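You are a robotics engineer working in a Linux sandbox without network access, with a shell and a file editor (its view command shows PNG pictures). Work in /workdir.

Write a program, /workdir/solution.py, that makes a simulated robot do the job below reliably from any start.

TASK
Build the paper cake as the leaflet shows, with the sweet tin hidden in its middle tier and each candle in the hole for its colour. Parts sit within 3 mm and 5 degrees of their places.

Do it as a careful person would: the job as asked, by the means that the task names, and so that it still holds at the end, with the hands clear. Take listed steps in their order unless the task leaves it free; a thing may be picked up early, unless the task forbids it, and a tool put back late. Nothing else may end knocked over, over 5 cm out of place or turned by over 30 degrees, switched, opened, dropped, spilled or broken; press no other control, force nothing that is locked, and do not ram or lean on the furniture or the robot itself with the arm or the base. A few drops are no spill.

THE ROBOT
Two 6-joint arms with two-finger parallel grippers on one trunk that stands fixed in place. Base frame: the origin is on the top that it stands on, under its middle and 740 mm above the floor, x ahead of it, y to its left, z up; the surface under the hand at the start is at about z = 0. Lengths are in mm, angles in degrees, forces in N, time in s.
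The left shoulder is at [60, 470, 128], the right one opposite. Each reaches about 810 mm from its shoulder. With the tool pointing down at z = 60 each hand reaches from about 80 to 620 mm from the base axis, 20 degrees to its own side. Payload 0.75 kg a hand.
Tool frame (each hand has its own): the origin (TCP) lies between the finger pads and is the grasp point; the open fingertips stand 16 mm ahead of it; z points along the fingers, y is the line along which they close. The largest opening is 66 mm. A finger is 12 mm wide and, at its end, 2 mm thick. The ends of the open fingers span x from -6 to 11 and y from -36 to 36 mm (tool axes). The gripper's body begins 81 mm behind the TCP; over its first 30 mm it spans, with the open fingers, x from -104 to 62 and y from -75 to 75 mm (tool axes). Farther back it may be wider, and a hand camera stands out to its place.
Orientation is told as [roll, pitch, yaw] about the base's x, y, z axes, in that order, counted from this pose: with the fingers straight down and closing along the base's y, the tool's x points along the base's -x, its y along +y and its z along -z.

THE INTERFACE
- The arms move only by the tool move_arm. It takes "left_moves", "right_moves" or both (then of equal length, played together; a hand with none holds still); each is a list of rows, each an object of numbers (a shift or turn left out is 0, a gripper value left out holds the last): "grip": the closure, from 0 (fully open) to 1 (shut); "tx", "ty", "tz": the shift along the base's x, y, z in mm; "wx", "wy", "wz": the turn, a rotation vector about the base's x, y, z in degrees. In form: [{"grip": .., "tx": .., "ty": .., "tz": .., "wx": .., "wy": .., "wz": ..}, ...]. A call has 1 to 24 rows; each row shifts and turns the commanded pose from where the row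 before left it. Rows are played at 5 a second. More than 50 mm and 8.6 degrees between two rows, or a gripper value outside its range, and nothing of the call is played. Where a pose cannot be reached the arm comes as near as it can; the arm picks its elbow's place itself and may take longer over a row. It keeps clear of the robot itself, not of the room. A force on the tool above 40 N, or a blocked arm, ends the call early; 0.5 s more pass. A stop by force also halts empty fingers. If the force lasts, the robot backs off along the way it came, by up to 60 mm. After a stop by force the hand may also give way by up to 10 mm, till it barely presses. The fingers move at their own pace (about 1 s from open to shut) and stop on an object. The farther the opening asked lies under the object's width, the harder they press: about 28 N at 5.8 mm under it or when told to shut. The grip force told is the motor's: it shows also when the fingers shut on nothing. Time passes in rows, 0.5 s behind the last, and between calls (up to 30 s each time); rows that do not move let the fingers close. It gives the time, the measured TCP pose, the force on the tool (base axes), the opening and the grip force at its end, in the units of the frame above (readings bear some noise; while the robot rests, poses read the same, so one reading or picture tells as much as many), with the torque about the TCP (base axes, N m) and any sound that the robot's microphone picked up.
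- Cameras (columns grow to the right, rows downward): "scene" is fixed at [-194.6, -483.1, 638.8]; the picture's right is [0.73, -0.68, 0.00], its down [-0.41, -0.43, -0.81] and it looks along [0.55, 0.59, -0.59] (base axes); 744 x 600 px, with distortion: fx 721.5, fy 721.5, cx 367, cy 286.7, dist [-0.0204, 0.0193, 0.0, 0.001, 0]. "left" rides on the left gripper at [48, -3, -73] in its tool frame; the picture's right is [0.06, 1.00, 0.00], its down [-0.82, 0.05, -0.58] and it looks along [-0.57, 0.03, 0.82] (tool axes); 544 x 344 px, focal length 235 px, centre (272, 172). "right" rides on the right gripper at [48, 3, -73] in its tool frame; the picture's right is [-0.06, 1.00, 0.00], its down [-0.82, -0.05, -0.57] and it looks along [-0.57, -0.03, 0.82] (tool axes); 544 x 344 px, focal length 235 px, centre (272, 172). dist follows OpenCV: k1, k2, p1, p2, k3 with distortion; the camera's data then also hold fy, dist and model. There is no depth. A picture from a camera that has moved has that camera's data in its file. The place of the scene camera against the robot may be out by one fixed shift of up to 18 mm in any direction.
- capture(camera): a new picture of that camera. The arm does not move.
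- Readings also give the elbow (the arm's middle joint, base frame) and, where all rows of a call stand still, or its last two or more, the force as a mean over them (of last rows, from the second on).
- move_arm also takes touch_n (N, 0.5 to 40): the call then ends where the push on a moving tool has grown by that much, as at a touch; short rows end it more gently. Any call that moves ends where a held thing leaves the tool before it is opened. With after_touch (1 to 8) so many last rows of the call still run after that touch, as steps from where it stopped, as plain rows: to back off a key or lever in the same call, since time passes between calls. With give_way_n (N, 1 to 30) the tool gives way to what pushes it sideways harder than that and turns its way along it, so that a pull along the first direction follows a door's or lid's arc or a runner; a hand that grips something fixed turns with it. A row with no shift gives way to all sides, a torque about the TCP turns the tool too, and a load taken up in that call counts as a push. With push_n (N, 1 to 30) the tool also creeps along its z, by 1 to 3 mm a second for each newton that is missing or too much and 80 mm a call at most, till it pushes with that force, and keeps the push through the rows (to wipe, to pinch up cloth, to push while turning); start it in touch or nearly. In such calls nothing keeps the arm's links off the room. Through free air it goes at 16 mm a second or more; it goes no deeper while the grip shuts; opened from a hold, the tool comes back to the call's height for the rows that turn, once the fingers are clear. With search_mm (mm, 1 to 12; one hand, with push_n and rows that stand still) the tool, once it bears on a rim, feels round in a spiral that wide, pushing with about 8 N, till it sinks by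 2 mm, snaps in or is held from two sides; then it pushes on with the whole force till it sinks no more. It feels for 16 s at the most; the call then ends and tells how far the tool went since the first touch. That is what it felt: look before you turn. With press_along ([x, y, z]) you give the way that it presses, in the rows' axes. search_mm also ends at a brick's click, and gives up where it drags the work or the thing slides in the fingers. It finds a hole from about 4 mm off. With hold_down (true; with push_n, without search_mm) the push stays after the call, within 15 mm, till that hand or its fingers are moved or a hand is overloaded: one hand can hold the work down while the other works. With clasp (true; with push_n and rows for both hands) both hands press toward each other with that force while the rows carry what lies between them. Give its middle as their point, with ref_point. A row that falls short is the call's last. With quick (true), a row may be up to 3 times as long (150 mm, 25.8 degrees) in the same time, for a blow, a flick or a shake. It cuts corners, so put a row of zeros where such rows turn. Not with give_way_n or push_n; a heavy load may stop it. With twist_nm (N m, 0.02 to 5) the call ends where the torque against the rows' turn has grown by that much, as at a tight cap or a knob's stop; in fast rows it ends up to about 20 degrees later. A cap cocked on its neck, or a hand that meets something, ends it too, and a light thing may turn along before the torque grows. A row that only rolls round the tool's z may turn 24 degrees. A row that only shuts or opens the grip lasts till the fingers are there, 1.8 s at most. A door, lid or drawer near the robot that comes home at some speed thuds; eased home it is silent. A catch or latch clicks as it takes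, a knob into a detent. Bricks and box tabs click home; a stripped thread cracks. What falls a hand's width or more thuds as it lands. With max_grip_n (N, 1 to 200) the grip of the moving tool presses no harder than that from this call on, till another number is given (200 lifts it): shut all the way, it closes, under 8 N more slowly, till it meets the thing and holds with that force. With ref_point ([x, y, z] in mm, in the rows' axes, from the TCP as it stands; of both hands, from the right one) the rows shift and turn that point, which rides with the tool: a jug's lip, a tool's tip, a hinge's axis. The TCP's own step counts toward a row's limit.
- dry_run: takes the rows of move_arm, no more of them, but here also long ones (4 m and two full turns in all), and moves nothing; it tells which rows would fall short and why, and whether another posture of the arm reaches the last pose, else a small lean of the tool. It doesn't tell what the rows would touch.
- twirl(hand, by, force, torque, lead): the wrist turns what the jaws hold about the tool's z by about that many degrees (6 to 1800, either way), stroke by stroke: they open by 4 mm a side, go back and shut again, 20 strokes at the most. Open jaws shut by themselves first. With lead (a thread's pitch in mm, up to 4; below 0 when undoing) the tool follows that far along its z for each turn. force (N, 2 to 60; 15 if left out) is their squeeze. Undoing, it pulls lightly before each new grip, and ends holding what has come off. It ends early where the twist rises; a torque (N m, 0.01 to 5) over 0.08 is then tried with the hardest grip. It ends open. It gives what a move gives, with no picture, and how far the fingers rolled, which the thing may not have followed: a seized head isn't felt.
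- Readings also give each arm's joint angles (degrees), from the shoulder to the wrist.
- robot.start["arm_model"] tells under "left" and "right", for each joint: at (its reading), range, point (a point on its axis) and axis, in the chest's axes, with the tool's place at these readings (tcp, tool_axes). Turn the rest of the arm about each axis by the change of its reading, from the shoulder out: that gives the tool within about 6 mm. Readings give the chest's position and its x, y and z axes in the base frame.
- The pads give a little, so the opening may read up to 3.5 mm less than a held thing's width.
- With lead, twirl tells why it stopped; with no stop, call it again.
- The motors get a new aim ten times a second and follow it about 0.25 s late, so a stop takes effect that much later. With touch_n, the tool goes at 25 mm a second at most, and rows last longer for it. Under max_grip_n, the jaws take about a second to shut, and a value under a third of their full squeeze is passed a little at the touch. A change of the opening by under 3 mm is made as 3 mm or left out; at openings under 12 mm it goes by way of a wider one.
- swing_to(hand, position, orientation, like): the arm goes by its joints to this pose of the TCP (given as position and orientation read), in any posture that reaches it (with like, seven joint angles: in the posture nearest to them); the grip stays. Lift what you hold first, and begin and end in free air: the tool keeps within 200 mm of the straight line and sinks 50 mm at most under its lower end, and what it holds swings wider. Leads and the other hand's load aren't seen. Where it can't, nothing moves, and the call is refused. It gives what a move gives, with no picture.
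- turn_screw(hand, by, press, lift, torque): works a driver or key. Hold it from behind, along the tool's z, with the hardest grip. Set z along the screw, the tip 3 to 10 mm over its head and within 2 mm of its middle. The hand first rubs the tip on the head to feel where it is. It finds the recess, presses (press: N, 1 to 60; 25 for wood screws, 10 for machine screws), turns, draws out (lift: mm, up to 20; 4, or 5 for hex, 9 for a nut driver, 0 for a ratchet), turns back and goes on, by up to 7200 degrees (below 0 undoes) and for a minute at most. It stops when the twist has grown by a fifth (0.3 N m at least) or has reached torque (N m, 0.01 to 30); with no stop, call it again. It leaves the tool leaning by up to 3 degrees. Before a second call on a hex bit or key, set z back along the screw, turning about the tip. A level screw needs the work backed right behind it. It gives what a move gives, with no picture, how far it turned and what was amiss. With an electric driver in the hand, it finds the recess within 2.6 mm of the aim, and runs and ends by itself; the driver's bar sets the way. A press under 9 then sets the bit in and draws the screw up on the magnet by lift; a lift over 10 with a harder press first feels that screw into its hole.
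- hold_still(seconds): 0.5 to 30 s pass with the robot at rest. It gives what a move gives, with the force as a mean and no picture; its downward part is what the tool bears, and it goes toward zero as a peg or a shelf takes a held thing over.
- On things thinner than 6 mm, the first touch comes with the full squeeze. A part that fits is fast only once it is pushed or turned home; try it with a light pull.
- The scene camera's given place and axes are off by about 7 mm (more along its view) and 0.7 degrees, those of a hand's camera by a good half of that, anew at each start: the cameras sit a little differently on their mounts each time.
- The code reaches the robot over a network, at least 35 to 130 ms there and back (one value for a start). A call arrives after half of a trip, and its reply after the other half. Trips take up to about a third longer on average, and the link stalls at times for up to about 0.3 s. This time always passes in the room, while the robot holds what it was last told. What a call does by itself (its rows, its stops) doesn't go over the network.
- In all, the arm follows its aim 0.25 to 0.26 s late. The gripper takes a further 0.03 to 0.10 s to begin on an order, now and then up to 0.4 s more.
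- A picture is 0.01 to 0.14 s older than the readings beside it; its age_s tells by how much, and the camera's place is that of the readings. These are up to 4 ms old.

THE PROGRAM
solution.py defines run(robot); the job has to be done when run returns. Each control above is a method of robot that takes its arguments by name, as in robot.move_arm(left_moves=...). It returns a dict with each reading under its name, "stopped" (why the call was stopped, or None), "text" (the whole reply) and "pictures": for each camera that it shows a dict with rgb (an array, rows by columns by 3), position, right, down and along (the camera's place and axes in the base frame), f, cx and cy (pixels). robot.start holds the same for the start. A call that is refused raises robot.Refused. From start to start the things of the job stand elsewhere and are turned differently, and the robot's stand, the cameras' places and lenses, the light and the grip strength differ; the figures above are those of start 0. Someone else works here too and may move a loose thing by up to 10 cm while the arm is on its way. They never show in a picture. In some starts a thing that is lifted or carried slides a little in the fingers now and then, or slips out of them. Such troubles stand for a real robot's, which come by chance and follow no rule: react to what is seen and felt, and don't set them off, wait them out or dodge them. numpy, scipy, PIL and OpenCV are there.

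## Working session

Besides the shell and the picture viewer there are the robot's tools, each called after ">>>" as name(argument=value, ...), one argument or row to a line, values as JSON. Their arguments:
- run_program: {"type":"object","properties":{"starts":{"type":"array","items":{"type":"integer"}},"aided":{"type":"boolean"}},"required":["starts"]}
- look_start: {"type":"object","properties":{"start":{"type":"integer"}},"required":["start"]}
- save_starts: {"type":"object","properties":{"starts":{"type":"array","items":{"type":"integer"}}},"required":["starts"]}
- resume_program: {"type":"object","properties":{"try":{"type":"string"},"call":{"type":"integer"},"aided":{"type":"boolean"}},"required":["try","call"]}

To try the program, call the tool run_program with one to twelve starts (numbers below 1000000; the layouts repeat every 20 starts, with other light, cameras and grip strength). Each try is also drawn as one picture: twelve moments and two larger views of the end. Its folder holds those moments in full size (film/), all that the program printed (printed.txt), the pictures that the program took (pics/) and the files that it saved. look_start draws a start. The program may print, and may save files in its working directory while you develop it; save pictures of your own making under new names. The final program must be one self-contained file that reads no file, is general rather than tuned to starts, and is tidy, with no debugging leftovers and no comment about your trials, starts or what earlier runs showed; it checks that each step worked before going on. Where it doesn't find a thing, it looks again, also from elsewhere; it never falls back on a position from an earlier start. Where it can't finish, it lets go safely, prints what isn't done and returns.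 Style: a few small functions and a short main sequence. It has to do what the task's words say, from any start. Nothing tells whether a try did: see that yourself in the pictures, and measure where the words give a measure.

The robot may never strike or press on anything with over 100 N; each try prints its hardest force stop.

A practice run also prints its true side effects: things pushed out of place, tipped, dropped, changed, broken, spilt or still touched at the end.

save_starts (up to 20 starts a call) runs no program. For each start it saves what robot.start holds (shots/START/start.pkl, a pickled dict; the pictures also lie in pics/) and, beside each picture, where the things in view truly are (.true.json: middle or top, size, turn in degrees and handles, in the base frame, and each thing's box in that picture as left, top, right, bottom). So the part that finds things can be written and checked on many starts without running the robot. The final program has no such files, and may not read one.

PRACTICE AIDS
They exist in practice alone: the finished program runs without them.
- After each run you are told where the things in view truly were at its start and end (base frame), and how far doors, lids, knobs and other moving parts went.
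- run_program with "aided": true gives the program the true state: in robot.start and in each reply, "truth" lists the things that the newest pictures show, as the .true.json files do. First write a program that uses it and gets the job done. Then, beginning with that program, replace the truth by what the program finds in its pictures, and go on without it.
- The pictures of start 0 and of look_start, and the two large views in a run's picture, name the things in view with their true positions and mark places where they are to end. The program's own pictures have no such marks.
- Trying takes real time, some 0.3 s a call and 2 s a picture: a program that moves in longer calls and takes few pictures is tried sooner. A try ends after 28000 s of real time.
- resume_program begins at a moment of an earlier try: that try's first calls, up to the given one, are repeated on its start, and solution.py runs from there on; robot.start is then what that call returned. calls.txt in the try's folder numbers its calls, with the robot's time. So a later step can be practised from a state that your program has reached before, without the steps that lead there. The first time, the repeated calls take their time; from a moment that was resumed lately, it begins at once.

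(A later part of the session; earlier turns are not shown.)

```bash
cd /workdir && cat src/a_*.py src/b_*.py src/c_*.py
```

```text
import contextlib
import functools
import itertools
from collections import Counter, namedtuple

import cv2
import numpy as np
from scipy.optimize import least_squares
from scipy.sparse.csgraph import dijkstra
from scipy.spatial.distance import cdist
from scipy.spatial.transform import Rotation

norm = np.linalg.norm
UP = np.array([0.0, 0.0, 1.0])
RANDOM = np.random.default_rng(1)


class Trouble(Exception):
    """A step went wrong in a way that a fresh look may put right."""


# ---------------------------------------------------------------- poses and arm kinematics

def spin(axis, angle):
    """Rotation matrices about a coordinate axis (0, 1 or 2), one for each angle in radians."""
    i, j = (axis + 1) % 3, (axis + 2) % 3
    turn = np.zeros(np.shape(angle) + (3, 3))
    turn[..., axis, axis] = 1
    turn[..., i, i] = turn[..., j, j] = np.cos(angle)
    turn[..., j, i] = np.sin(angle)
    turn[..., i, j] = -turn[..., j, i]
    return turn


def frame(turn=np.eye(3), place=(0, 0, 0)):
    pose = np.zeros(np.broadcast_shapes(np.shape(turn)[:-2], np.shape(place)[:-1]) + (4, 4))
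    pose[..., :3, :3], pose[..., :3, 3], pose[..., 3, 3] = turn, place, 1
    return pose


def inverse(pose):
    back = np.swapaxes(pose[..., :3, :3], -1, -2)
    return frame(back, -(back @ pose[..., :3, 3:])[..., 0])


def apply(pose, points):
    return np.asarray(points, float) @ np.swapaxes(pose[..., :3, :3], -1, -2) + (
        pose[:3, 3] if pose.ndim == 2 else pose[..., None, :3, 3])


def shifted(pose, by):
    return frame(place=by) @ pose


def to_pose(six):
    """A pose from a rotation vector in degrees and a shift; to_six is the reverse."""
    return frame(Rotation.from_rotvec(six[..., :3], degrees=True).as_matrix(), six[..., 3:])


def to_six(pose):
    return np.concatenate([Rotation.from_matrix(pose[..., :3, :3]).as_rotvec(degrees=True), pose[..., :3, 3]], -1)


def tilt(pose):
    return np.degrees(np.arccos(np.clip(pose[2, 2], -1, 1)))


def level(pose):
    """A pose stood flat on the table."""
    return frame(spin(2, np.arctan2(pose[1, 0], pose[0, 0])), pose[:3, 3] * [1, 1, 0])


def note(*what):
    pass


def unit(vectors):
    return vectors / (norm(vectors, axis=-1, keepdims=True) + 1e-9)


def ramp(value, low, high):
    return np.clip((value - low) / (high - low), 0, 1)


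TOOL_DOWN = np.diag([-1.0, 1.0, -1.0])
UPPER_ARM, FOREARM, HAND = np.array([59.55, 0, 300]), 300, 200
JOINT_LOW = np.radians([-74, -80, 33, -160, 16, -160])
JOINT_HIGH = np.radians([74, 63, 165, 160, 116, 160])


def forward(joints):
    """Tool pose and elbow from the shoulder. Joints: waist, shoulder, elbow, forearm roll, wrist pitch, wrist roll."""
    q = np.moveaxis(joints, -1, 0)
    upper = spin(2, q[0]) @ spin(1, q[1])
    fore = upper @ spin(1, q[2] - np.pi / 2)
    tool = fore @ spin(0, q[3]) @ spin(1, q[4] + np.pi / 2) @ spin(2, q[5])
    elbow = upper @ UPPER_ARM
    return frame(tool, elbow + FOREARM * fore[..., 0] + HAND * tool[..., 2]), elbow


def backward(pose):
    """Joints for a tool pose, elbow up and wrist bent down. Out of reach gives a straight elbow."""
    wrist = pose[..., :3, 3] - HAND * pose[..., :3, 2]
    upper, crank = norm(UPPER_ARM), np.arctan2(UPPER_ARM[0], UPPER_ARM[2])
    bend = np.arccos(np.clip(((wrist ** 2).sum(-1) - upper ** 2 - FOREARM ** 2) / (2 * upper * FOREARM), -1, 1))
    waist = np.arctan2(wrist[..., 1], wrist[..., 0])
    lean = (np.arctan2(norm(wrist[..., :2], axis=-1), wrist[..., 2])
            - np.arctan2(FOREARM * np.sin(bend), upper + FOREARM * np.cos(bend)))
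    rest = np.swapaxes(spin(2, waist) @ spin(1, lean + bend - np.pi / 2), -1, -2) @ pose[..., :3, :3]
    return np.stack([waist, lean - crank, bend + crank, np.arctan2(rest[..., 1, 2], -rest[..., 2, 2]),
                     np.arccos(np.clip(rest[..., 0, 2], -1, 1)), np.arctan2(rest[..., 0, 1], -rest[..., 0, 0])], -1)


def leaning(heading, lean, roll=0.0):
    """Tool axes with the fingers leaning from straight down toward a heading (radians)."""
    return spin(2, heading) @ spin(1, -np.asarray(lean)) @ spin(2, roll) @ TOOL_DOWN


# ---------------------------------------------------------------- what the things look like

# Paints as (hue, hue tolerance, least saturation, most saturation); pale ones count by their brightness.
PAINTS = {
    "red": (2, 11, 0.56, 1), "orange": (25, 8, 0.7, 1), "yellow": (49, 9, 0.58, 1), "green": (115, 32, 0.3, 1),
    "blue": (224, 20, 0.36, 1), "purple": (278, 20, 0.42, 1), "pink": (340, 15, 0.28, 0.56),
    "teal": (138, 42, 0.18, 0.45), "lilac": (298, 40, 0.16, 0.36), "gold": (39, 8, 0.74, 1),
    "crimson": (353, 11, 0.55, 1), "wood": (31, 13, 0.3, 0.75), "pale": (0, 360, -1, 0.24),
}
PAINT_TABLE = np.array(list(PAINTS.values()), float)
CANDLE_PAINTS = ("red", "orange", "yellow", "green", "blue", "purple", "pink")
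SQUARE = np.array([[1, 1, 0], [-1, 1, 0], [-1, -1, 0], [1, -1, 0]], float)

Tube = namedtuple("Tube", "radius low high bore", defaults=[-1e3])
Block = namedtuple("Block", "middle half")
# The line along which the pads may bear: its lowest and highest z, the width there, its y, and the yaws that are alike.
Hold = namedtuple("Hold", "low high width offset yaws", defaults=[0, np.radians(np.arange(0, 360, 15))])
# edges: place, direction, way into the paint, normal, paint. skin: place, normal, area, paint.
Surface = namedtuple("Surface", "edges skin band", defaults=[np.zeros((0, 8)), None])


def samples(paint, points, *columns):
    columns = [np.broadcast_to(column, (len(points), np.shape(column)[-1])) for column in columns]
    return np.hstack([points, *columns, np.full((len(points), 1), list(PAINTS).index(paint))])


def spokes(count):
    return spin(2, np.arange(count) * 2 * np.pi / count)[..., 0]


def ring(radius, centre, paint, inside=True, facing=UP):
    """A round edge with the paint inside or outside it."""
    out = spokes(int(np.clip(radius * 1.5, 12, 48)))
    return Surface(samples(paint, centre + radius * out, np.cross(UP, out), -out if inside else out, facing))


def filled(edges, area, halo=0):
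    """A flat face within the edges; halo is the width of a border that has to look different."""
    points, middle, paint = edges[:, :3], edges[:, :3].mean(0), list(PAINTS)[int(edges[0, 12])]
    inner = np.vstack([middle + size * (points[first::step] - middle)
                       for size, first, step in ((0.92, 0, 2), (0.72, 1, 2), (0.4, 0, 3))])
    skin = [samples(paint, inner, edges[0, 9:12], [area / len(inner)])]
    if halo:
        skin.append(samples(paint, points - halo * edges[:, 6:9], edges[0, 9:12], [-0.6 * area / len(points)]))
    return Surface(edges, np.vstack(skin))


def disc(radius, height, paint, facing=UP, halo=0):
    return filled(ring(radius, height * UP, paint, True, facing).edges, np.pi * radius ** 2, halo)


def face(corners, paint, count, halo=0):
    """A flat face whose corners run anticlockwise; count is the number of samples on each side."""
    following = np.roll(corners, -1, 0)
    area = np.cross(corners, following).sum(0) / 2
    steps = (np.arange(count)[:, None] + 0.5) / count
    return filled(np.vstack([samples(paint, a + steps * (b - a), unit(b - a), unit(np.cross(area, b - a)), unit(area))
                             for a, b in zip(corners, following)]), norm(area), halo)


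def band(radius, low, high, paint, rims=(True, True)):
    """The side of a cylinder; rims tells whether its lower and upper ends show as edges."""
    out, few = spokes(int(np.clip(radius * 1.5, 16, 48))), spokes(int(np.clip(radius, 8, 20)))
    edges = [samples(paint, radius * out + height * UP, np.cross(UP, out), inward, out)[:len(out) * shows]
             for height, inward, shows in zip((low, high), (UP, -UP), rims)]
    heights = np.linspace(low, high, int((high - low) / 7) + 3)[1:-1]
    area = 2 * np.pi * radius * (high - low) / len(few) / len(heights)
    skin = [samples(paint, radius * few + height * UP, few, [area]) for height in heights]
    return Surface(np.vstack(edges), np.vstack(skin), (radius, low, high, paint))


def stalk(radius, length, paint):
    return band(radius, 0, length, paint, (True, False))._replace(skin=np.zeros((0, 8)))


class Shape:
    """Solids for room and sight, painted surfaces for the cameras, and the tilts (degrees) it can rest at."""

    def __init__(self, name, solids, surfaces=(), tilts=(0,), hold=None):
        self.name, self.solids, self.tilts, self.hold = name, solids, tilts, hold
        self.edges = np.vstack([surface.edges for surface in surfaces] + [np.zeros((0, 13))])
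        self.skin = np.vstack([surface.skin for surface in surfaces] + [np.zeros((0, 8))])
        self.bands = [surface.band for surface in surfaces if surface.band]
        self.hull = np.vstack([solid.middle + solid.half * np.array(list(itertools.product((-1, 0, 1), repeat=3)))
                               if isinstance(solid, Block) else
                               np.vstack([solid.radius * spokes(int(4 + solid.radius / 3)) + height * UP
                                          for height in (solid.low, (solid.low + solid.high) / 2, solid.high)])
                               for solid in solids])
        self.middle = (self.hull.min(0) + self.hull.max(0)) / 2 * UP
        self.size = norm(self.hull - self.middle, axis=1).max()

    def distance(self, points):
        """How far points in its own frame lie outside it; negative inside."""
        x, y, z = np.ascontiguousarray(points.T)
        nearest, radial = np.inf, np.sqrt(x * x + y * y)
        for solid in self.solids:
            if isinstance(solid, Block):
                past = [np.abs(values - middle) - half for values, middle, half in zip((x, y, z), *solid)]
            else:
                past = [np.maximum(radial - solid.radius, solid.bore - radial), np.maximum(solid.low - z, z - solid.high)]
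            outside = np.sqrt(sum(np.maximum(values, 0) ** 2 for values in past))
            nearest = np.minimum(nearest, outside + np.minimum(functools.reduce(np.maximum, past), 0))
        return nearest

    def outline(self, eye):
        """The edges that face an eye, with the side contours of the cylinders."""
        edges = [self.edges[(unit(eye - self.edges[:, :3]) * self.edges[:, 9:12]).sum(1) > 0.15]]
        for radius, low, high, paint in self.bands:
            if norm(eye[:2]) > 1.5 * radius and high - low > 4:
                heights = np.linspace(low, high, int((high - low) / 3) + 4)[1:-1, None]
                for side in (1, -1):
                    out = spin(2, np.arctan2(eye[1], eye[0]) + side * np.arccos(radius / norm(eye[:2])))[:, 0]
                    edges.append(samples(paint, radius * out + heights * UP, UP, -out, out))
        return np.vstack(edges)


def tray(name, inner_parts):
    """Things stand in it, so only its border counts: wood inside and none outside."""
    rims = [Block((0, y, 7), (130, 2, 7.5)) for y in (-113, 113)] + [Block((x, 0, 7), (2, 115, 7.5)) for x in (-128, 128)]
    edges = face(SQUARE * [130, 115, 0] + 14 * UP, "wood", 20).edges
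    border = [samples("wood", edges[::2, :3] + inward * edges[::2, 6:9], UP, [np.sign(inward)]) for inward in (-25, -8, 4, 16)]
    return Shape(name, [Block((0, 0, 4), (130, 115, 4))] + rims + inner_parts, [Surface(edges, np.vstack(border[::-1]))])


def candle(paint):
    """Its foot may be sunk in a hole, so only its edges count there."""
    beyond = band(5.7, 64, 80, paint).skin * [1, 1, 1, 1, 1, 1, -0.5, 1]
    return Shape(paint + " candle", [Tube(5.7, 0, 62), Tube(2.5, 62, 76)],
                 [band(5.7, 0, 62, paint)._replace(skin=band(5.7, 14, 62, paint).skin), disc(5.7, 62, paint),
                  Surface(ring(5.7, 0 * UP, paint, True, -UP).edges, beyond),
                  band(2.2, 64, 72, "gold", (False, False))._replace(band=None)], (0, 90), Hold(2, 62, 11))


def star():
    corners = np.array([(10.5 if k % 2 else 24) * way for k, way in enumerate(spokes(10)[:, [1, 2, 0]])]) + 50 * UP
    front, back = corners + [0, 4, 0], corners - [0, 4, 0]
    rim = [face(np.array([front[k], front[k - 1], back[k - 1], back[k]]), "gold", 2) for k in range(10)]
    return Shape("star", [Tube(3, 0, 40), Block((0, 0, 52), (23, 4, 22))],
                 [face(front, "gold", 4), face(back[::-1], "gold", 4), stalk(2.9, 32, "wood")] + rim,
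                 (0, 90), Hold(43, 62, 8, 0, np.radians([0, 180])))


BOARD_TOP, TIER_TOP, BOSS_TOP = 12.0, 60.2, 68.0
CANDLE_HOLES = {paint: spin(2, np.radians(210 - 40 * k)) @ [66, 0, TIER_TOP] for k, paint in enumerate(CANDLE_PAINTS)}
ROSE_HOLES = 80 * SQUARE + BOARD_TOP * UP
CAKE = Shape("cake base", [Block((0, 0, 6), (100, 100, 6)), Tube(80, BOARD_TOP, TIER_TOP), Tube(43.5, TIER_TOP, BOSS_TOP)],
             [ring(79.9, TIER_TOP * UP, "pale"), band(80, 15, 44, "pink", (True, False)),
              ring(80.2, BOARD_TOP * UP, "pale", False), face(100.2 * SQUARE + BOARD_TOP * UP, "pale", 14)]
             + [ring(radius, hole, paint, radius > 10) for paint, hole in CANDLE_HOLES.items() for radius in (11.9, 6.0)]
             + [ring(3.9, hole, "pale", False) for hole in ROSE_HOLES])
TIN = Shape("sweet tin", [Tube(21, 0, 13), Tube(22, 13, 18)],
            [band(21, 1.3, 13, "red", (True, False)), band(22, 13.5, 17.4, "red", (False, False)),
             Surface(ring(21.7, 17.9 * UP, "red").edges, disc(22, 18, "red").skin[:16]), disc(21, 0, "red", -UP)],
            (0, 90, 180), Hold(1, 17, 43.5))
DRUM = Shape("drum", [Tube(47, 0, 42, 44)],
             [band(47.4, 2.6, 25, "teal", (True, False)), ring(47.3, 42 * UP, "pale"), ring(44, 42 * UP, "pale", False)],
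             (0, 90, 180), Hold(2, 42, 3, 45.5))
LID = Shape("lid", [Tube(43.5, 0, 6), Tube(49, 6, 10), Tube(16.2, 10, 24)],
            [disc(49.2, 10, "pale", halo=6), ring(16.3, 24.2 * UP, "pale")], (0, 20), Hold(10, 24, 34))
TOP_TIER = Shape("top tier", [Tube(27, 0, 38)],
                 [band(27, 2.8, 23, "lilac", (True, False)), disc(27.1, 38, "pale"), ring(3.1, 38 * UP, "pale", False)],
                 (0, 90, 180), Hold(2, 38, 54))
STAR = star()
CANDLES = {paint: candle(paint) for paint in CANDLE_PAINTS}
ROSE = Shape("rose", [Tube(3.7, 0, 8.3), Tube(13.2, 8.3, 10), Tube(12, 10, 22)],
             [band(11.8, 10, 22, "crimson"), disc(12, 22.2, "crimson"), band(12.8, 8.3, 9.3, "green", (True, False)),
              disc(12.8, 8.3, "green", -UP), stalk(3.7, 8.3, "green")],
             (0, 41, 65, 90, 135, 180), Hold(8.5, 24.3, 26))
PARTS = [TIN, DRUM, LID, TOP_TIER, STAR, *CANDLES.values(), *[ROSE] * 4]
TRAY = tray("tray", [Block((0, 0, 7), (2.5, 115, 7.5))])
RACK_TRAY = tray("rack tray", [Block((x, 0, 11), (12, 100, 11)) for x in (-85.5, 0, 85.5)])
BACK_WALL = Shape("room kept for the leaflet", [Block((0, 6, 151), (450, 6, 150))])
TRUNK = Shape("trunk", [Tube(70, 0, 100), Tube(45, 100, 800)])


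class Thing:
    """A shape and where it is: in the room, or riding on a hand or on the cake."""

    def __init__(self, shape, pose=None):
        self.shape, self.carrier, self.local = shape, None, pose

    @property
    def pose(self):
        return self.local if self.carrier is None else self.carrier.pose @ self.local

    def put(self, pose, carrier=None):
        local = pose if carrier is None else inverse(carrier.pose) @ pose
        self.carrier, self.local = carrier, to_pose(to_six(local))  # the round trip keeps the axes square

    @property
    def middle(self):
        return apply(self.pose, self.shape.middle)


def distance(things, points, most):
    """How far each point is from the nearest of the things, up to most."""
    flat = points.reshape(-1, 3)
    gaps, squares = np.full(len(flat), float(most)), np.einsum("ij,ij->i", flat, flat)
    for thing in things:
        middle = thing.middle
        near = np.flatnonzero(squares - flat @ (2 * middle) < (thing.shape.size + most) ** 2 - middle @ middle)
        if len(near):
            gaps[near] = np.minimum(gaps[near], thing.shape.distance(apply(inverse(thing.pose), flat[near])))
    return gaps.reshape(points.shape[:-1])


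def hidden(things, points, eyes, start=1.5):
    """Whether the things stand between each point and its eye."""
    ray = eyes - points
    reach = np.minimum(start + np.cumsum(np.minimum(np.arange(40), 8.0)), norm(ray, axis=-1, keepdims=True))
    return distance(things, points[..., None, :] + reach[..., None] * unit(ray)[..., None, :], 0).min(-1) < -0.4


# ---------------------------------------------------------------- seeing

def likeness(rgb, paints):
    """How much each colour looks like a paint (rows of PAINT_TABLE), from 0 to 1."""
    hue, saturation, value = np.moveaxis(cv2.cvtColor(np.maximum(rgb, 1e-3), cv2.COLOR_RGB2HSV), -1, 0)
    middle, tolerance, least, most = np.moveaxis(np.asarray(paints, np.float32), -1, 0)
    off = np.abs((hue - middle + 180) % 360 - 180)
    return (ramp(off, 1.5 * tolerance, 0.7 * tolerance) * ramp(saturation, least - np.clip(0.35 * least, 0.01, 0.12), least + 0.03)
            * ramp(saturation, most + 0.1, most) * np.where(least < 0, ramp(value, 0.15, 1), ramp(value, 0.04, 0.1)))


# A finger's sections in the tool frame: z, least and most x, inner and outer y from half the opening.
FINGER = np.array([[16, -5, 5, 0, 2], [0, -11, 11, 1, 10], [-20, -21, 18, 4, 19], [-45, -32, 27, 7, 26],
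                   [-58, -28, 27, 7, 29]])


class Picture:
    """A hand camera's picture. Its place follows the arm's calibration as that gets better."""

    def __init__(self, arm, shot):
        self.arm, self.joints, self.correction = arm, arm.read, np.eye(4)
        self.hands = {hand: hand.pose for hand in (arm, arm.other)}
        self.focal, self.centre = shot["f"], np.array([shot["cx"], shot["cy"]])
        self.rgb = cv2.GaussianBlur(shot["rgb"].astype(np.float32) / 255, (0, 0), 0.6)
        self.size = np.array(self.rgb.shape[1::-1])
        self.fingers = self.finger_mask()
        self.maps = {}

    def finger_mask(self):
        mask = np.zeros(self.rgb.shape[:2], np.uint8)
        for side in (1, -1):
            corners = [[x, side * (self.arm.opening / 2 + y), row[0]] for row in FINGER for x in row[1:3] for y in row[3:]]
            pixels = self.pixels(apply(inverse(self.camera) @ self.arm.pose, corners))
            cv2.fillConvexPoly(mask, cv2.convexHull(pixels.astype(np.int32)), 1)
        return cv2.dilate(mask, np.ones((5, 5), np.uint8)) > 0

    @property
    def camera(self):
        return self.correction @ self.arm.camera(self.joints)

    def pixels(self, seen):
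        return seen[..., :2] / np.maximum(seen[..., 2:], 1) * self.focal + self.centre

    def look_up(self, pixels):
        """Array indices of pixels, and whether they show the room rather than a finger or nothing."""
        inside = ((pixels > 3) & (pixels < self.size - 4)).all(-1)
        whole = np.where(inside[..., None], pixels + 0.5, 0).astype(int)
        index = whole[..., 1], whole[..., 0]
        return index, inside & ~self.fingers[index]

    def painted(self, points, paint):
        """The likeness to a paint where points show, and whether they show."""
        if paint not in self.maps:
            self.maps[paint] = (255 * likeness(self.rgb, PAINTS[paint])).astype(np.uint8)
        index, shown = self.look_up(self.pixels(apply(inverse(self.camera), points)))
        return self.maps[paint][index] * shown / np.float32(255), shown

    def match(self, thing, reach, others):
        """Seeks a thing's edges near their places. Rows: point, plane it has to lie in (scaled to pixels), found."""
        camera, pose = self.camera, thing.pose
        edges = thing.shape.outline(apply(inverse(pose), camera[:3, 3]))
        to_camera = inverse(camera) @ pose
        seen = apply(to_camera, edges[:, :3])
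        keep = self.look_up(self.pixels(seen))[1] & (seen[:, 2] > 30)
        keep[keep] = ~hidden(others, apply(pose, edges[keep, :3]), camera[:3, 3])
        edges, seen = edges[keep], seen[keep]
        if not len(edges):
            return np.zeros((0, 8))
        start = self.pixels(seen)
        along, inward = (self.pixels(seen + 0.1 * edges[:, k:k + 3] @ to_camera[:3, :3].T) - start for k in (3, 6))
        out = unit(along)[:, ::-1] * [1, -1]
        out *= -np.sign((out * inward).sum(1, keepdims=True))
        found, good = self.step_edges(start, out, edges[:, 12].astype(int), reach)
        plane = np.c_[out * self.focal, -((found - self.centre) * out).sum(1)] / seen[:, 2:] @ camera[:3, :3].T
        return np.c_[apply(pose, edges[:, :3]), plane, plane @ camera[:3, 3], good]

    def step_edges(self, start, out, paints, reach):
        """Where each paint ends on a line through start, to a fraction of a pixel, and whether it does."""
        steps = np.arange(-reach - 2.5, reach + 2.6, 0.5)
        line = (start[:, None] + steps[:, None] * out[:, None]).astype(np.float32)
        colours = cv2.remap(self.rgb, line[..., 0], line[..., 1], cv2.INTER_CUBIC, borderMode=cv2.BORDER_REPLICATE)
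        painted = likeness(colours, PAINT_TABLE[paints, None])
        contrast = norm(colours[:, 5:-3] - colours[:, 3:-5], axis=2)
        inner, outer, steps = painted[:, :-8], painted[:, 8:], steps[4:-4]
        peak = (contrast[:, 1:-1] >= contrast[:, :-2]) & (contrast[:, 1:-1] >= contrast[:, 2:])
        score = (contrast * np.maximum(inner - 0.75 * outer, 0) * np.exp(-0.5 * (steps / reach) ** 2))[:, 1:-1] * peak
        row, best = np.arange(len(start)), score.argmax(1) + 1
        before, top, after = (contrast[row, best + k] for k in (-1, 0, 1))
        offset = steps[best] + 0.25 * np.clip((after - before) / np.maximum(2 * top - before - after, 1e-5), -1, 1)
        found = start + offset[:, None] * out
        return found, (score.max(1) > 0.003) & (top > 0.02) & (inner[row, best] > 0.25) & self.look_up(found)[1]


Fit = namedtuple("Fit", "pose information share count")


def fit(thing, pictures, room, doubt, reaches=(6, 3, 2), axes=None, start=None):
    """Lays the edges of a thing, and of what rides on it, onto the pictures.

    doubt tells how far it may be out: three turns and three shifts in the frame axes (its own if left out).
    """
    given, prior = thing.local, 1 / np.square(doubt)
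    first = thing.pose if start is None else start
    origin = first if axes is None else axes
    group = [thing] + [other for other in room if other.carrier is thing]
    others = [other for other in set(room) | {thing} if other.shape is not STAR or thing.shape is not STAR]
    change = np.eye(4)
    for reach in reaches:
        thing.put(origin @ change @ inverse(origin) @ first, thing.carrier)
        rows = np.vstack([picture.match(member, reach, others) for picture in pictures for member in group])
        points, planes, levels = np.split(rows[rows[:, 7] > 0, :7], [3, 6], axis=1)
        points = apply(inverse(origin @ change), points)
        for scale in np.maximum(reach * np.array([0.5, 0.3, 0.2, 0.2]), 0.4):
            miss = (apply(origin @ change, points) * planes).sum(1) - levels[:, 0]
            local = planes @ (origin @ change)[:3, :3]
            slope = np.c_[np.radians(np.cross(points, local)), local]
            weighted = slope.T / (1 + (miss / scale) ** 2) / 0.5 ** 2
            information = weighted @ slope
            pull = weighted @ miss + prior * to_six(change)
            change = change @ to_pose(-np.linalg.solve(information + np.diag(prior), pull))
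    thing.local = given
    count = int((np.abs(miss) < 0.9).sum())
    return Fit(origin @ change @ inverse(origin) @ first, information, count / max(len(rows), 1), count)


def cover(shape, poses, pictures):
    """How well the shape's painted skin covers that paint in the pictures, for each pose: at best about 1."""
    skin, total = shape.skin, 0
    points, normals = apply(poses, skin[:, :3]), skin[:, 3:6] @ np.swapaxes(poses[:, :3, :3], 1, 2)
    for picture in pictures:
        weights = np.maximum((unit(picture.camera[:3, 3] - points) * normals).sum(-1), 0) * skin[:, 6]
        for paint in set(skin[:, 7]):
            own = skin[:, 7] == paint
            painted, shown = picture.painted(points[:, own], list(PAINTS)[int(paint)])
            total = total + ((painted - 0.4) * shown * weights[:, own]).sum(1)
    return total / (0.15 * np.maximum(skin[:, 6], 0).sum() * len(pictures))


def guess_cake(picture):
    """The likeliest poses of the cake, from where its coloured flowers show on the plane of its top."""
    cell, margin = 3, 26
    xs, ys = np.arange(60, 720, cell), np.arange(-420, 420, cell)
    plane = np.stack(np.broadcast_arrays(xs[:, None], ys, TIER_TOP), -1)
    spots = {}
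    for paint in CANDLE_PAINTS:
        narrow, wide = (cv2.GaussianBlur(picture.painted(plane, paint)[0], (0, 0), width / cell) for width in (7, 18))
        spots[paint] = np.sqrt(np.maximum(narrow - wide, 0))
    guesses = []
    for yaw in np.radians(np.arange(0, 360, 5)):
        score = 0
        for paint, hole in CANDLE_HOLES.items():
            i, j = np.round(spin(2, yaw)[:2] @ hole / cell).astype(int) + margin
            score = score + spots[paint][i:i + len(xs) - 2 * margin, j:j + len(ys) - 2 * margin]
        i, j = np.unravel_index(score.argmax(), score.shape)
        guesses.append((score[i, j], yaw, xs[i + margin], ys[j + margin]))
    return [frame(spin(2, yaw), [x, y, 0]) for _, yaw, x, y in sorted(guesses, reverse=True)[:3]]


def likely_places(shape, pictures, others, count):
    """Where on the table the pictures agree in showing the shape's paints."""
    cell, width = 4, max(7.0, 0.45 * np.ptp(shape.hull[:, 0]))
    xs, ys = np.arange(20, 700, cell), np.arange(-640, 640, cell)
    main = shape.skin[(shape.skin[:, 7] == shape.skin[0, 7]) & (shape.skin[:, 6] > 0)]
    places = []
    for height in {6 + main[:, 2].mean(), 12}:
        plane = np.stack(np.broadcast_arrays(xs[:, None], ys, height), -1)
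        votes, views = 0, 1
        for picture in pictures:
            nearness = np.minimum(300 / norm(plane - picture.camera[:3, 3], axis=-1), 1.5) ** 2
            painted, shown = picture.painted(plane, list(PAINTS)[int(main[0, 7])])
            votes, views = votes + painted * nearness, views + shown * nearness
        votes = np.where(distance(others, plane, 1) > 0, votes / views, 0)
        narrow, wide = (cv2.GaussianBlur(votes, (0, 0), size * width / cell) for size in (1, 2.5))
        peaks = (narrow - wide >= cv2.dilate(narrow - wide, np.ones((9, 9)))) & (narrow - wide > 0.004)
        places += zip((narrow - wide)[peaks], map(tuple, plane[peaks]))
    kept = []
    for _, place in sorted(places, reverse=True):
        if all(norm(np.subtract(place, other)[:2]) > 1.5 * width for other in kept):
            kept.append(place)
    return np.array(kept[:count])


def resting(shape, values):
    """Poses from rows of the middle's x and y, the support's height, yaw and tilt (degrees)."""
    turn = spin(2, np.radians(values[:, 3])) @ spin(0, np.radians(values[:, 4]))
    return frame(turn, np.c_[values[:, :2] - (turn @ shape.middle)[:, :2],
                             values[:, 2] - (turn[:, 2] @ shape.hull.T).min(1)])


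def evolve(shape, place, pictures, tilts):
    """The resting pose near a place that covers the paint best."""
    loose, level, spread = len(shape.tilts) > 1, max(place[2] - shape.middle[2], 0), 3 + 0.2 * shape.size
    values = np.c_[RANDOM.normal(place[:2], spread, (400, 2)), RANDOM.choice([0, 8, level], 400) * loose,
                   RANDOM.uniform(0, 360, 400), RANDOM.choice(tilts, 400)]
    for size in 0.72 ** np.arange(9):
        best = values[np.argsort(-cover(shape, resting(shape, values), pictures))[:10]]
        steps = size * np.array([spread, spread, 6 * loose, 35, 14 * (len(tilts) > 1)]) * RANDOM.normal(size=(110, 5))
        values = np.vstack([best, np.repeat(best, 11, 0) + steps * (RANDOM.random((110, 5)) < 0.6)])
        values[:, 2] = np.maximum(values[:, 2], -3)
    return resting(shape, best[:1])[0]


def showing(point, pictures, others, count=5):
    """The nearest pictures with a clear view of a point."""
    clear = [picture for picture in pictures if picture.painted(point, "pale")[1]
             and not hidden(others, point, picture.camera[:3, 3], 12)]
    clear.sort(key=lambda picture: norm(picture.camera[:3, 3] - point))
    return [picture for picture in clear if picture.arm is clear[0].arm][:count]


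Find = namedtuple("Find", "score pose covered share")


def assess(shape, pose, pictures, room):
    """Refines a guessed pose and tells how well the pictures bear it out."""
    doubt = [6, 6, 10, 5, 5, 5] if len(shape.tilts) > 1 else [0.3, 0.3, 5, 10, 10, 2]
    fitted = fit(Thing(shape, pose), pictures, room, doubt, (8, 4, 2), frame(place=apply(pose, shape.middle)))
    covered = cover(shape, fitted.pose[None], pictures)[0]
    return Find(fitted.share * np.clip(covered, 0, 1), fitted.pose, covered, fitted.share)


def identify(shape, place, pictures, room):
    """The best account of a shape near a place, standing upright or lying in any way."""
    return max((assess(shape, evolve(shape, place, pictures, tilts), pictures, room) for tilts in ((0,), shape.tilts)),
               key=lambda find: find.score)


def recognise(shape, pictures, room):
    """Things of this shape that the pictures show and the room does not yet hold, the surest first."""
    others = [other for other in room if other.shape not in (TRAY, RACK_TRAY)]
    found = []
    for place in likely_places(shape, pictures, others, 6):
        views = showing(place, pictures, others, int(4 + shape.size / 20))
        if len(views) > 1:
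            found.append(identify(shape, place, views, room))
    return sorted((find for find in found if distance(others, apply(find.pose, [shape.middle]), 9)[0] > 4),
                  key=lambda find: -find.score)
```

```bash
cd /workdir && cat src/d_*.py src/e_*.py src/f_*.py
```

```text
# ---------------------------------------------------------------- an arm

DEAD_BAND = np.radians([0.27, 0.62, 0.36, 0.12, 0.07, 0.27])  # how far friction holds each joint back
WIDEST, GRIP_FORCE = 66.0, 18
# Balls that fill the hand, in the tool frame: x, y, z, radius. A finger's y counts from half the opening.
FINGER_BALLS = np.array([[x, radius, z, radius] for z, radius, xs in (
    (14.5, 1.5, (-3.5, 3.5)), (8, 2.7, (-5, 5)), (0, 4.7, (-6.5, 6.5)), (-10, 7, (-9, 7)), (-22, 9.5, (-13, 9)),
    (-35, 11.5, (-17, 12)), (-48, 13, (-20, 14)), (-66, 14, (-15, 6))) for x in xs])
HAND_BALLS = np.array([[x, y, -87, 15] for x in (-20, 9) for y in range(-66, 67, 22)] + [
    [52, 0, -82, 13], [32, 0, -88, 8], [-18, 0, -115, 32], [-58, 0, -120, 20], [-84, 8, -116, 25], [-84, -8, -116, 25],
    [0, 0, -160, 42], [0, 0, -200, 42]], float)


class Arm:
    """One arm. Its joints truly stand a fixed offset from their readings; poses here are true ones."""

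    def __init__(self, robot, side):
        self.robot, self.side, self.other = robot, side, None
        self.shoulder = np.array(robot.start["arm_model"][side]["point"][1]) + robot.start["chest position"]
        self.errors = np.zeros(18)  # six joint offsets, then how the camera and the shoulder sit (see to_pose)
        self.take_readings(robot.start)
        shot = robot.start["pictures"][side]
        axes = Rotation.from_matrix(np.array([shot["right"], shot["down"], shot["along"]]).T).as_matrix()
        self.mount = inverse(self.pose) @ frame(axes, shot["position"])
        self.lead = np.zeros(6)  # how far the command runs ahead of each joint to overcome its friction

    def take_readings(self, reply):
        turn = Rotation.from_euler("xyz", reply[self.side + "_orientation"], degrees=True).as_matrix()
        self.read = backward(frame(turn @ TOOL_DOWN, reply[self.side + "_position"] - self.shoulder))
        self.opening = reply[self.side + "_opening"]

    @property
    def joints(self):
        return self.read + np.radians(self.errors[:6])

    @property
    def base(self):
        return shifted(to_pose(self.errors[12:]), self.shoulder)

    @property
    def pose(self):
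        return self.tool(self.joints)

    def tool(self, joints):
        return self.base @ forward(joints)[0]

    def solve(self, poses):
        return backward(inverse(self.base) @ poses)

    def camera(self, read, errors=None):
        errors = self.errors if errors is None else errors
        tool = to_pose(errors[12:]) @ forward(read + np.radians(errors[:6]))[0]
        return shifted(tool @ to_pose(errors[6:12]) @ self.mount, self.shoulder)

    def reaches(self, joints, margin=0.0):
        read = joints - np.radians(self.errors[:6])
        return ((read > JOINT_LOW + margin) & (read < JOINT_HIGH - margin)).all(-1)

    def look(self):
        return Picture(self, self.robot.capture(camera=self.side)["pictures"][self.side])

    def body(self, joints, opening, load=np.zeros((0, 3))):
        """Centres and radii of balls that fill the hand, points that it carries, and the arm, for rows of joints."""
        finger = FINGER_BALLS + [0, opening / 2, 0, 0]
        hand = np.vstack([finger, finger * [1, -1, 1, 1], HAND_BALLS, np.c_[load, np.zeros(len(load))]])
        tool, elbow = forward(joints)
        along = np.linspace(0.15, 1, 6)[:, None]
        forearm = (1 - along) * apply(tool, [[0, 0, -HAND]]) + along * elbow[:, None]
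        crank = spin(2, joints[:, 0]) @ spin(1, joints[:, 1]) @ (UPPER_ARM * UP)
        centres = np.concatenate([apply(tool, hand[:, :3]), forearm, crank[:, None], 0.7 * crank[:, None]], 1)
        return apply(self.base, centres), np.r_[hand[:, 3], [42] * 8]

    def balls(self):
        centres, radii = self.body(self.joints[None], self.opening)
        return centres[0], radii

    def command(self, aimed):
        """The pose to ask for to get these readings, allowing for friction and for how far gravity bends each joint."""
        tool, elbow = forward(aimed)
        out = spin(2, aimed[0])[:, 0]
        wrist, hand = tool[:3, 3] - HAND * tool[:3, 2], tool[:3, 3] - 110 * tool[:3, 2]
        roll_axis = unit(wrist - elbow)
        twist = np.cross(UP, hand - wrist)
        sag = [0, out @ (3.0 * elbow + 0.7 * wrist + 1.3 * hand), out @ (0.7 * wrist + 1.3 * hand - 2.0 * elbow),
               9 * twist @ roll_axis, 3 * twist @ unit(np.cross(roll_axis, tool[:3, 2])), 0]
        return forward(aimed + self.lead - np.radians(sag) / 1000)[0]

    def play(self, path):
        """Follows joint positions, one a row."""
        aimed = self.read
        for part in np.array_split(np.vstack([path, path[-1:]]) - np.radians(self.errors[:6]), 1 + len(path) // 24):
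            poses = [self.command(aimed)]
            for target in part:
                moves = np.abs(target - aimed) > 1e-4
                self.lead = np.where(moves, np.sign(target - aimed) * DEAD_BAND, self.lead)
                aimed = np.where(moves, target, aimed)
                poses.append(self.command(aimed))
            poses = np.array(poses)
            self.send(np.c_[np.diff(poses[:, :3, 3], axis=0), to_six(poses[1:] @ inverse(poses[:-1]))[:, :3]])
            if strides(forward(np.array([aimed, self.read]))[0])[0] > 30:
                raise Trouble(f"the {self.side} arm fell short")

    def send(self, rows, keys=("tx", "ty", "tz", "wx", "wy", "wz"), **options):
        moves = {self.side + "_moves": [dict(zip(keys, map(float, row))) for row in rows]}
        try:
            reply = self.robot.move_arm(**moves, **options)
        except self.robot.Refused as refusal:
            raise Trouble(f"a move of the {self.side} arm was refused: {refusal}") from refusal
        idle = self.other.read
        self.take_readings(reply)
        self.other.take_readings(reply)
        self.other.lead = np.clip(self.other.lead + idle - self.other.read, -DEAD_BAND, DEAD_BAND)
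        if reply["stopped"]:
            self.lead = np.zeros(6)
            raise Trouble(f"the {self.side} arm stopped: {reply['stopped']}")

    def follow(self, path, speeds):
        """Plays a finely sampled path at so many mm a row, easing in and out."""
        gone = np.r_[0, np.cumsum(strides(self.tool(path)) + 1e-6)]
        speeds = np.minimum(speeds, np.minimum(4 + 0.9 * gone, 1.5 + 1.2 * (gone[-1] - gone)))
        speeds = (speeds + 0.7 * np.abs(gone - gone[:, None])).min(1)
        time = np.r_[0, np.cumsum(np.diff(gone) / speeds[1:])]
        marks = np.linspace(0, time[-1], int(time[-1]) + 2)[1:]
        self.play(np.stack([np.interp(marks, time, column) for column in path.T], 1))

    def line(self, pose, speed=5):
        """Moves the tool straight to a pose."""
        self.follow(self.solve(self.pose @ to_pose(to_six(inverse(self.pose) @ pose) * np.linspace(0, 1, 30)[:, None])), speed)

    def shift(self, steps):
        """Plain shifts, one a row. Nothing is allowed for, so the same shifts lag in the same way each time."""
        for change in np.diff(self.solve(shifted(self.pose, np.cumsum([0 * UP, *steps], 0))), axis=0):
            self.lead = np.clip(self.lead + change, -DEAD_BAND, DEAD_BAND)
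        self.send([*steps, 0 * UP])

    def line_up(self, point, place, within):
        """Brings a point on the tool to a place by coming down on it again and again, less the miss.

        Each round backs the three big joints right through their friction, so that all rounds end alike.
        """
        rates = (self.solve(shifted(self.pose, np.eye(3))) - self.joints).T[:3]
        ways = np.array([np.copysign(1, self.lead[0]), 1, 1])
        back = np.linalg.solve(rates, -ways * np.maximum(2.6 * DEAD_BAND[:3] + 8 * ways * rates[:, 2], 0))
        miss = apply(self.pose, point) - place
        for gain in (0.7, 1, 0.7, 0.6, 0.6, 0.6, 0.6):
            self.shift([8 * UP + back - gain * miss, 0 * UP, -0.6 * back, -0.4 * back, *descent(8)])
            miss = apply(self.pose, point) - place
            note("miss", miss)
            if norm(miss * [1, 1, 0.15]) < within:
                break
            miss[2] *= gain > 0.6 or miss[2] < 0

    def lower(self, point, height, most_lag):
        """Sinks till a point on the tool is at a height or is held up. Returns how far it has stayed behind."""
        lag = 0
        while apply(self.pose, point)[2] > height and lag < most_lag:
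            before = apply(self.pose, point)
            step = np.clip(before[2] - height + 0.5, 1.5, 2 * most_lag - lag)
            self.shift(descent(step))
            lag = max(lag + step + apply(self.pose, point)[2] - before[2], 0)
            note("lower", step, lag, apply(self.pose, point) - before)
        return lag

    def hoist(self, by):
        """Lifts the tool with the shoulder alone, so that it does not drag what it rests on."""
        self.play(self.joints[None] - [0, by / norm((self.pose[:3, 3] - self.shoulder)[:2]), 0, 0, 0, 0])

    def open_to(self, width, **options):
        self.send([[np.clip(1 - width / WIDEST, 0, 1)]], ["grip"], **options)

    def grasp(self):
        """Shuts the fingers and waits till they have stopped."""
        for _ in range(6):
            before = self.opening
            self.open_to(0, max_grip_n=GRIP_FORCE)
            if before - self.opening < 0.3:
                break


def descent(by):
    """Steps down that slow toward the end."""
    steps = np.minimum(1.5 + 0.5 * np.arange(20), 4)
    steps = steps[:1 + np.searchsorted(steps.cumsum(), by)][::-1]
    return -(steps * by / steps.sum())[:, None] * UP


def strides(poses):
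    """The length of each step along poses, a degree counting as 5 mm."""
    steps = inverse(poses[..., :-1, :, :]) @ poses[..., 1:, :, :]
    angle = np.arccos(np.clip((np.trace(steps, axis1=-2, axis2=-1) - 2) / 2, -1, 1))
    return np.maximum(norm(steps[..., :3, 3], axis=-1), 5 * np.degrees(angle))


# ---------------------------------------------------------------- moving through the room

HOVER = 45  # how far a hand comes down and goes up in a straight line


class Room:
    """The two arms and all that is known to stand on the table."""

    def __init__(self, robot):
        self.arms = Arm(robot, "left"), Arm(robot, "right")
        self.arms[0].other, self.arms[1].other = self.arms[::-1]
        self.things = [Thing(TRUNK, np.eye(4))]
        self.floor = 100.0  # free moves stay above this height; it is lowered once the table has been surveyed
        self.pictures, self.cake = [], Thing(CAKE, frame(place=[350, 0, 0]))

    def load(self, arm):
        return next((thing for thing in self.things if thing.carrier is arm), None)

    def all(self, shape):
        return [thing for thing in self.things if thing.shape is shape]

    def without(self, thing):
        return [other for other in self.things if other is not thing]

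    def gaps(self, arm, joints, opening, things, alone=False):
        """The free room around each ball of an arm and its load, up to 35 mm, for rows of joints."""
        load = self.load(arm)
        carried = apply(load.local, load.shape.hull) if load in things else np.zeros((0, 3))
        centres, radii = arm.body(joints, opening, carried)
        x, y, z = np.moveaxis(centres, -1, 0)
        gaps = np.min([distance([thing for thing in things if thing is not load], centres, 80),
                       z - self.floor * (not alone), 590 - np.abs(y), 660 - x, x + 160], 0)
        if not alone:
            balls, sizes = arm.other.balls()
            if self.load(arm.other):
                balls, sizes = np.vstack([balls, balls - HOVER * UP]), np.tile(sizes, 2)
            near = ((centres > balls.min(0) - 150) & (centres < balls.max(0) + 150)).all(-1)
            gaps[near] = np.minimum(gaps[near], (cdist(centres[near], balls) - sizes - 15).min(1))
        return np.minimum(gaps - radii, 35)

    def ways_out(self, arm, joints):
        """Postures above and behind a posture."""
        pose = arm.tool(joints)
        back = unit((arm.shoulder - pose[:3, 3]) * [1, 1, 0])
        shifts = np.array([40 * UP, 90 * UP, 160 * UP, 60 * UP + 40 * back, 120 * UP + 70 * back, 180 * UP + 130 * back,
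                           -70 * pose[:3, 2]])
        ways = arm.solve(shifted(pose, shifts))
        return ways[arm.reaches(ways)]

    def travel(self, arm, goal):
        """Takes an arm to a posture by the roomiest short way, slowly where things are near."""
        nodes = np.vstack([arm.joints, goal, self.ways_out(arm, arm.joints), self.ways_out(arm, goal), parked(arm)])
        pairs = np.triu_indices(len(nodes), 1)
        counts = 10 + (np.abs(nodes[pairs[0]] - nodes[pairs[1]]) @ [14, 14, 10, 6, 6, 3]).astype(int)
        paths = np.vstack([np.linspace(nodes[a], nodes[b], count) for a, b, count in zip(*pairs, counts)])
        gaps = self.gaps(arm, paths, arm.opening, self.things).min(1)
        steps = np.r_[strides(arm.tool(paths)), 0]
        steps[counts.cumsum() - 1] = 0
        worst = gaps - 0.3 * np.minimum(steps, 40) - min(gaps[0] - 3, gaps[counts[0] - 1] - 3, 0)
        costs = np.zeros((len(nodes), len(nodes)))
        costs[pairs] = 15 + np.add.reduceat(steps * (1 + (12 / np.maximum(worst, 0.1)) ** 3), counts.cumsum() - counts)
        total, before = dijkstra(costs, False, 1, True)
        if total[0] > 1e6:
            raise Trouble(f"no free way for the {arm.side} arm")
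        route = [0]
        while route[-1] != 1:
            route.append(before[route[-1]])
        path = np.vstack([np.linspace(nodes[a], nodes[b], 40) for a, b in zip(route, route[1:])])
        gaps = self.gaps(arm, path, arm.opening, self.things).min(1)
        arm.follow(path, np.clip(0.9 * gaps, 5, 29))

    def park(self, arm):
        if np.abs(arm.joints - parked(arm)).max() > 0.1:
            self.travel(arm, parked(arm))

    def vantages(self, arm, point, span, ignore=None):
        """Postures with a clear look at a point from about span away, and the direction of each look."""
        count = 4000
        heading = np.arctan2(*(point - arm.shoulder)[1::-1])
        turns = leaning(heading + RANDOM.uniform(-1.9, 1.9, count), RANDOM.uniform(-0.2, 1.2, count),
                        RANDOM.vonmises(0, 0.8, count))
        camera = to_pose(arm.errors[6:12]) @ arm.mount
        looks = turns @ camera[:3, :3] @ unit(np.array([0, -0.24, 1]))
        eyes = point - looks * span * RANDOM.uniform(0.85, 1.25, (count, 1))
        joints = arm.solve(frame(turns, eyes - turns @ camera[:3, 3]))
        keep = arm.reaches(joints, 0.03) & (looks[:, 2] < -0.3)
        keep[keep] = ~hidden(self.without(ignore), point, eyes[keep], 8)
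        balls, radii = arm.other.balls()
        before = np.clip((point - balls) @ looks.T, 0, span)
        keep &= (norm((point - balls)[:, None] - before[..., None] * looks, axis=-1).T > radii).all(1)
        keep[keep] = self.gaps(arm, joints[keep], WIDEST, self.things).min(1) > 20
        return joints[keep], looks[keep]

    def view(self, arm, point, span, count, ignore=None, steep=0.7, unlike=np.zeros((0, 3))):
        """Pictures of a point along lines that cross each other, and the directions in unlike, at wide angles."""
        if not self.load(arm.other):
            self.park(arm.other)
        for further in (1, 1.3, 1.7, 2.2):
            joints, looks = self.vantages(arm, point, span * further, ignore)
            if len(joints) > 15:
                break
        pictures = []
        for _ in range(count if len(joints) else 0):
            crossing = norm(np.cross(looks[:, None], unlike), axis=-1).min(1, initial=0.9)
            best = np.argmax(2 * crossing - np.abs(looks[:, 2] + steep) - 0.1 * norm(joints - arm.joints, axis=1))
            self.travel(arm, joints[best])
            if arm.opening < WIDEST - 3:
                arm.open_to(WIDEST)
            pictures.append(arm.look())
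            unlike = np.vstack([unlike, looks[best]])
        return pictures

    def nearer_arm(self, point):
        return min(self.arms, key=lambda arm: norm(arm.shoulder - point))


def parked(arm):
    side = np.sign(arm.shoulder[1])
    return arm.solve(frame(leaning(-0.4 * side, 0), arm.shoulder + [250, -70 * side, 140]))


# ---------------------------------------------------------------- calibration on the cake

Sighting = namedtuple("Sighting", "arm joints cake_in_camera weight")
ERROR_DOUBT = np.array([2.0, 1.0, 1.0, 3.0, 3.0, 3.0, 0.3, 0.3, 0.3, 5.0, 4.0, 5.5, 0.4, 0.4, 0.01, 2.5, 2.5, 1.5])


def sight_cake(room, picture):
    """The cake's pose as this one picture shows it, or None."""
    best = max((fit(room.cake, [picture], room.things, [4, 4, 4, 15, 15, 15], (12, 8, 4, 2, 2), start=guess)
                for guess in guess_cake(picture)), key=lambda found: found.count)
    note("sight", room.cake, best)
    if best.count < 60 or best.share < 0.5:
        return None
    spread = 2 * np.linalg.inv(best.information + 1e-3 * np.eye(6)) + np.diag([0.03] * 3 + [0.15] * 3) ** 2
    return Sighting(picture.arm, picture.joints, inverse(picture.camera) @ best.pose,
                    np.linalg.cholesky(np.linalg.inv(spread)).T)


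def calibrate(arms, sightings, cake):
    """Fits both arms' errors and the cake's place to the sightings. Returns its pose and how many do not fit."""
    def cake_at(values):
        return frame(spin(2, np.radians(values[0])), [*values[1:], 0])

    def misses(values):
        found = np.zeros((len(sightings), 6))
        for k, (arm, rows, joints, seen) in enumerate(groups):
            if rows:
                found[rows] = to_six(inverse(cake_at(values[36:])) @ arm.camera(joints, values[18 * k:18 * k + 18]) @ seen)
        return (weights @ found[..., None])[..., 0]

    groups = []
    for arm in arms:
        rows = [k for k, sighting in enumerate(sightings) if sighting.arm is arm]
        groups.append((arm, rows, np.array([sightings[k].joints for k in rows]),
                       np.array([sightings[k].cake_in_camera for k in rows])))
    weights = np.array([sighting.weight for sighting in sightings])
    values = np.r_[arms[0].errors, arms[1].errors, np.degrees(np.arctan2(cake[1, 0], cake[0, 0])), cake[:2, 3]]
    prior = 1 / np.r_[ERROR_DOUBT, ERROR_DOUBT, 1e4, 1e4, 1e4] ** 2
    for scale in (1000, 30, 5, 4, 4):
        miss = misses(values)
        slope = np.stack([(misses(values + 1e-3 * step) - miss).ravel() / 1e-3 for step in np.eye(39)], 1)
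        weighted = slope.T / np.repeat(1 + (miss ** 2).sum(1) / scale ** 2, 6)
        values = values - np.linalg.solve(weighted @ slope + np.diag(prior), weighted @ miss.ravel() + prior * values)
    arms[0].errors, arms[1].errors = values[:18], values[18:36]
    return cake_at(values[36:]), int((norm(miss, axis=1) > 15).sum())


def find_cake(room):
    """The cake's pose, as a free hand sees it from high above the middle of the table."""
    for x, y in ((350, 0), (250, 100), (450, -100), (250, -100), (450, 100)):
        for arm in [arm for arm in room.arms if not room.load(arm)]:
            room.park(arm.other)
            for picture in room.view(arm, np.array([x, y, 50.0]), 330, 1):
                sighting = sight_cake(room, picture)
                if sighting:
                    return level(picture.camera @ sighting.cake_in_camera)
    raise Trouble("the cake base is nowhere to be seen")


def follow_cake(room, pictures):
    """Corrects the cake's pose by the pictures, or finds it anew if it has been moved."""
    seen = max((fit(room.cake, pictures, room.things, [0.01, 0.01, 2, 5, 5, 0.01], reaches)
                for reaches in ((4, 3), (16, 12, 8, 4, 3))), key=lambda found: found.count)
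    note("cake", room.cake, seen)
    if seen.share < 0.3:
        room.cake.put(find_cake(room))
        raise Trouble("the cake base had moved")
    room.cake.put(seen.pose)


def learn_arms(room):
    """Fits the arms' errors to looks at the cake from unlike postures. False if the cake moved meanwhile."""
    sightings, room.pictures = [], []
    for arm in room.arms:
        arm.errors = np.zeros(18)
    room.cake.put(find_cake(room))
    for arm, count in zip(room.arms * 2, (5, 10, 5)):
        room.park(arm.other)
        postures, _ = room.vantages(arm, room.cake.middle + 15 * UP, 230, room.cake)
        enough = len(sightings) + count
        for _ in range(count + 5):
            visited = np.array([arm.read] + [picture.joints for picture in room.pictures if picture.arm is arm])
            room.travel(arm, postures[norm((postures[:, None] - visited) * [4, 2, 2, 2, 2, 0.6], axis=2).min(1).argmax()])
            room.pictures.append(arm.look())
            sighting = sight_cake(room, room.pictures[-1])
            if sighting:
                sightings.append(sighting)
                pose, misfits = calibrate(room.arms, sightings, room.cake.pose)
                if misfits > 2:
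                    return False
                room.cake.put(pose)
            if len(sightings) == enough:
                break
    return len(sightings) > 15
```

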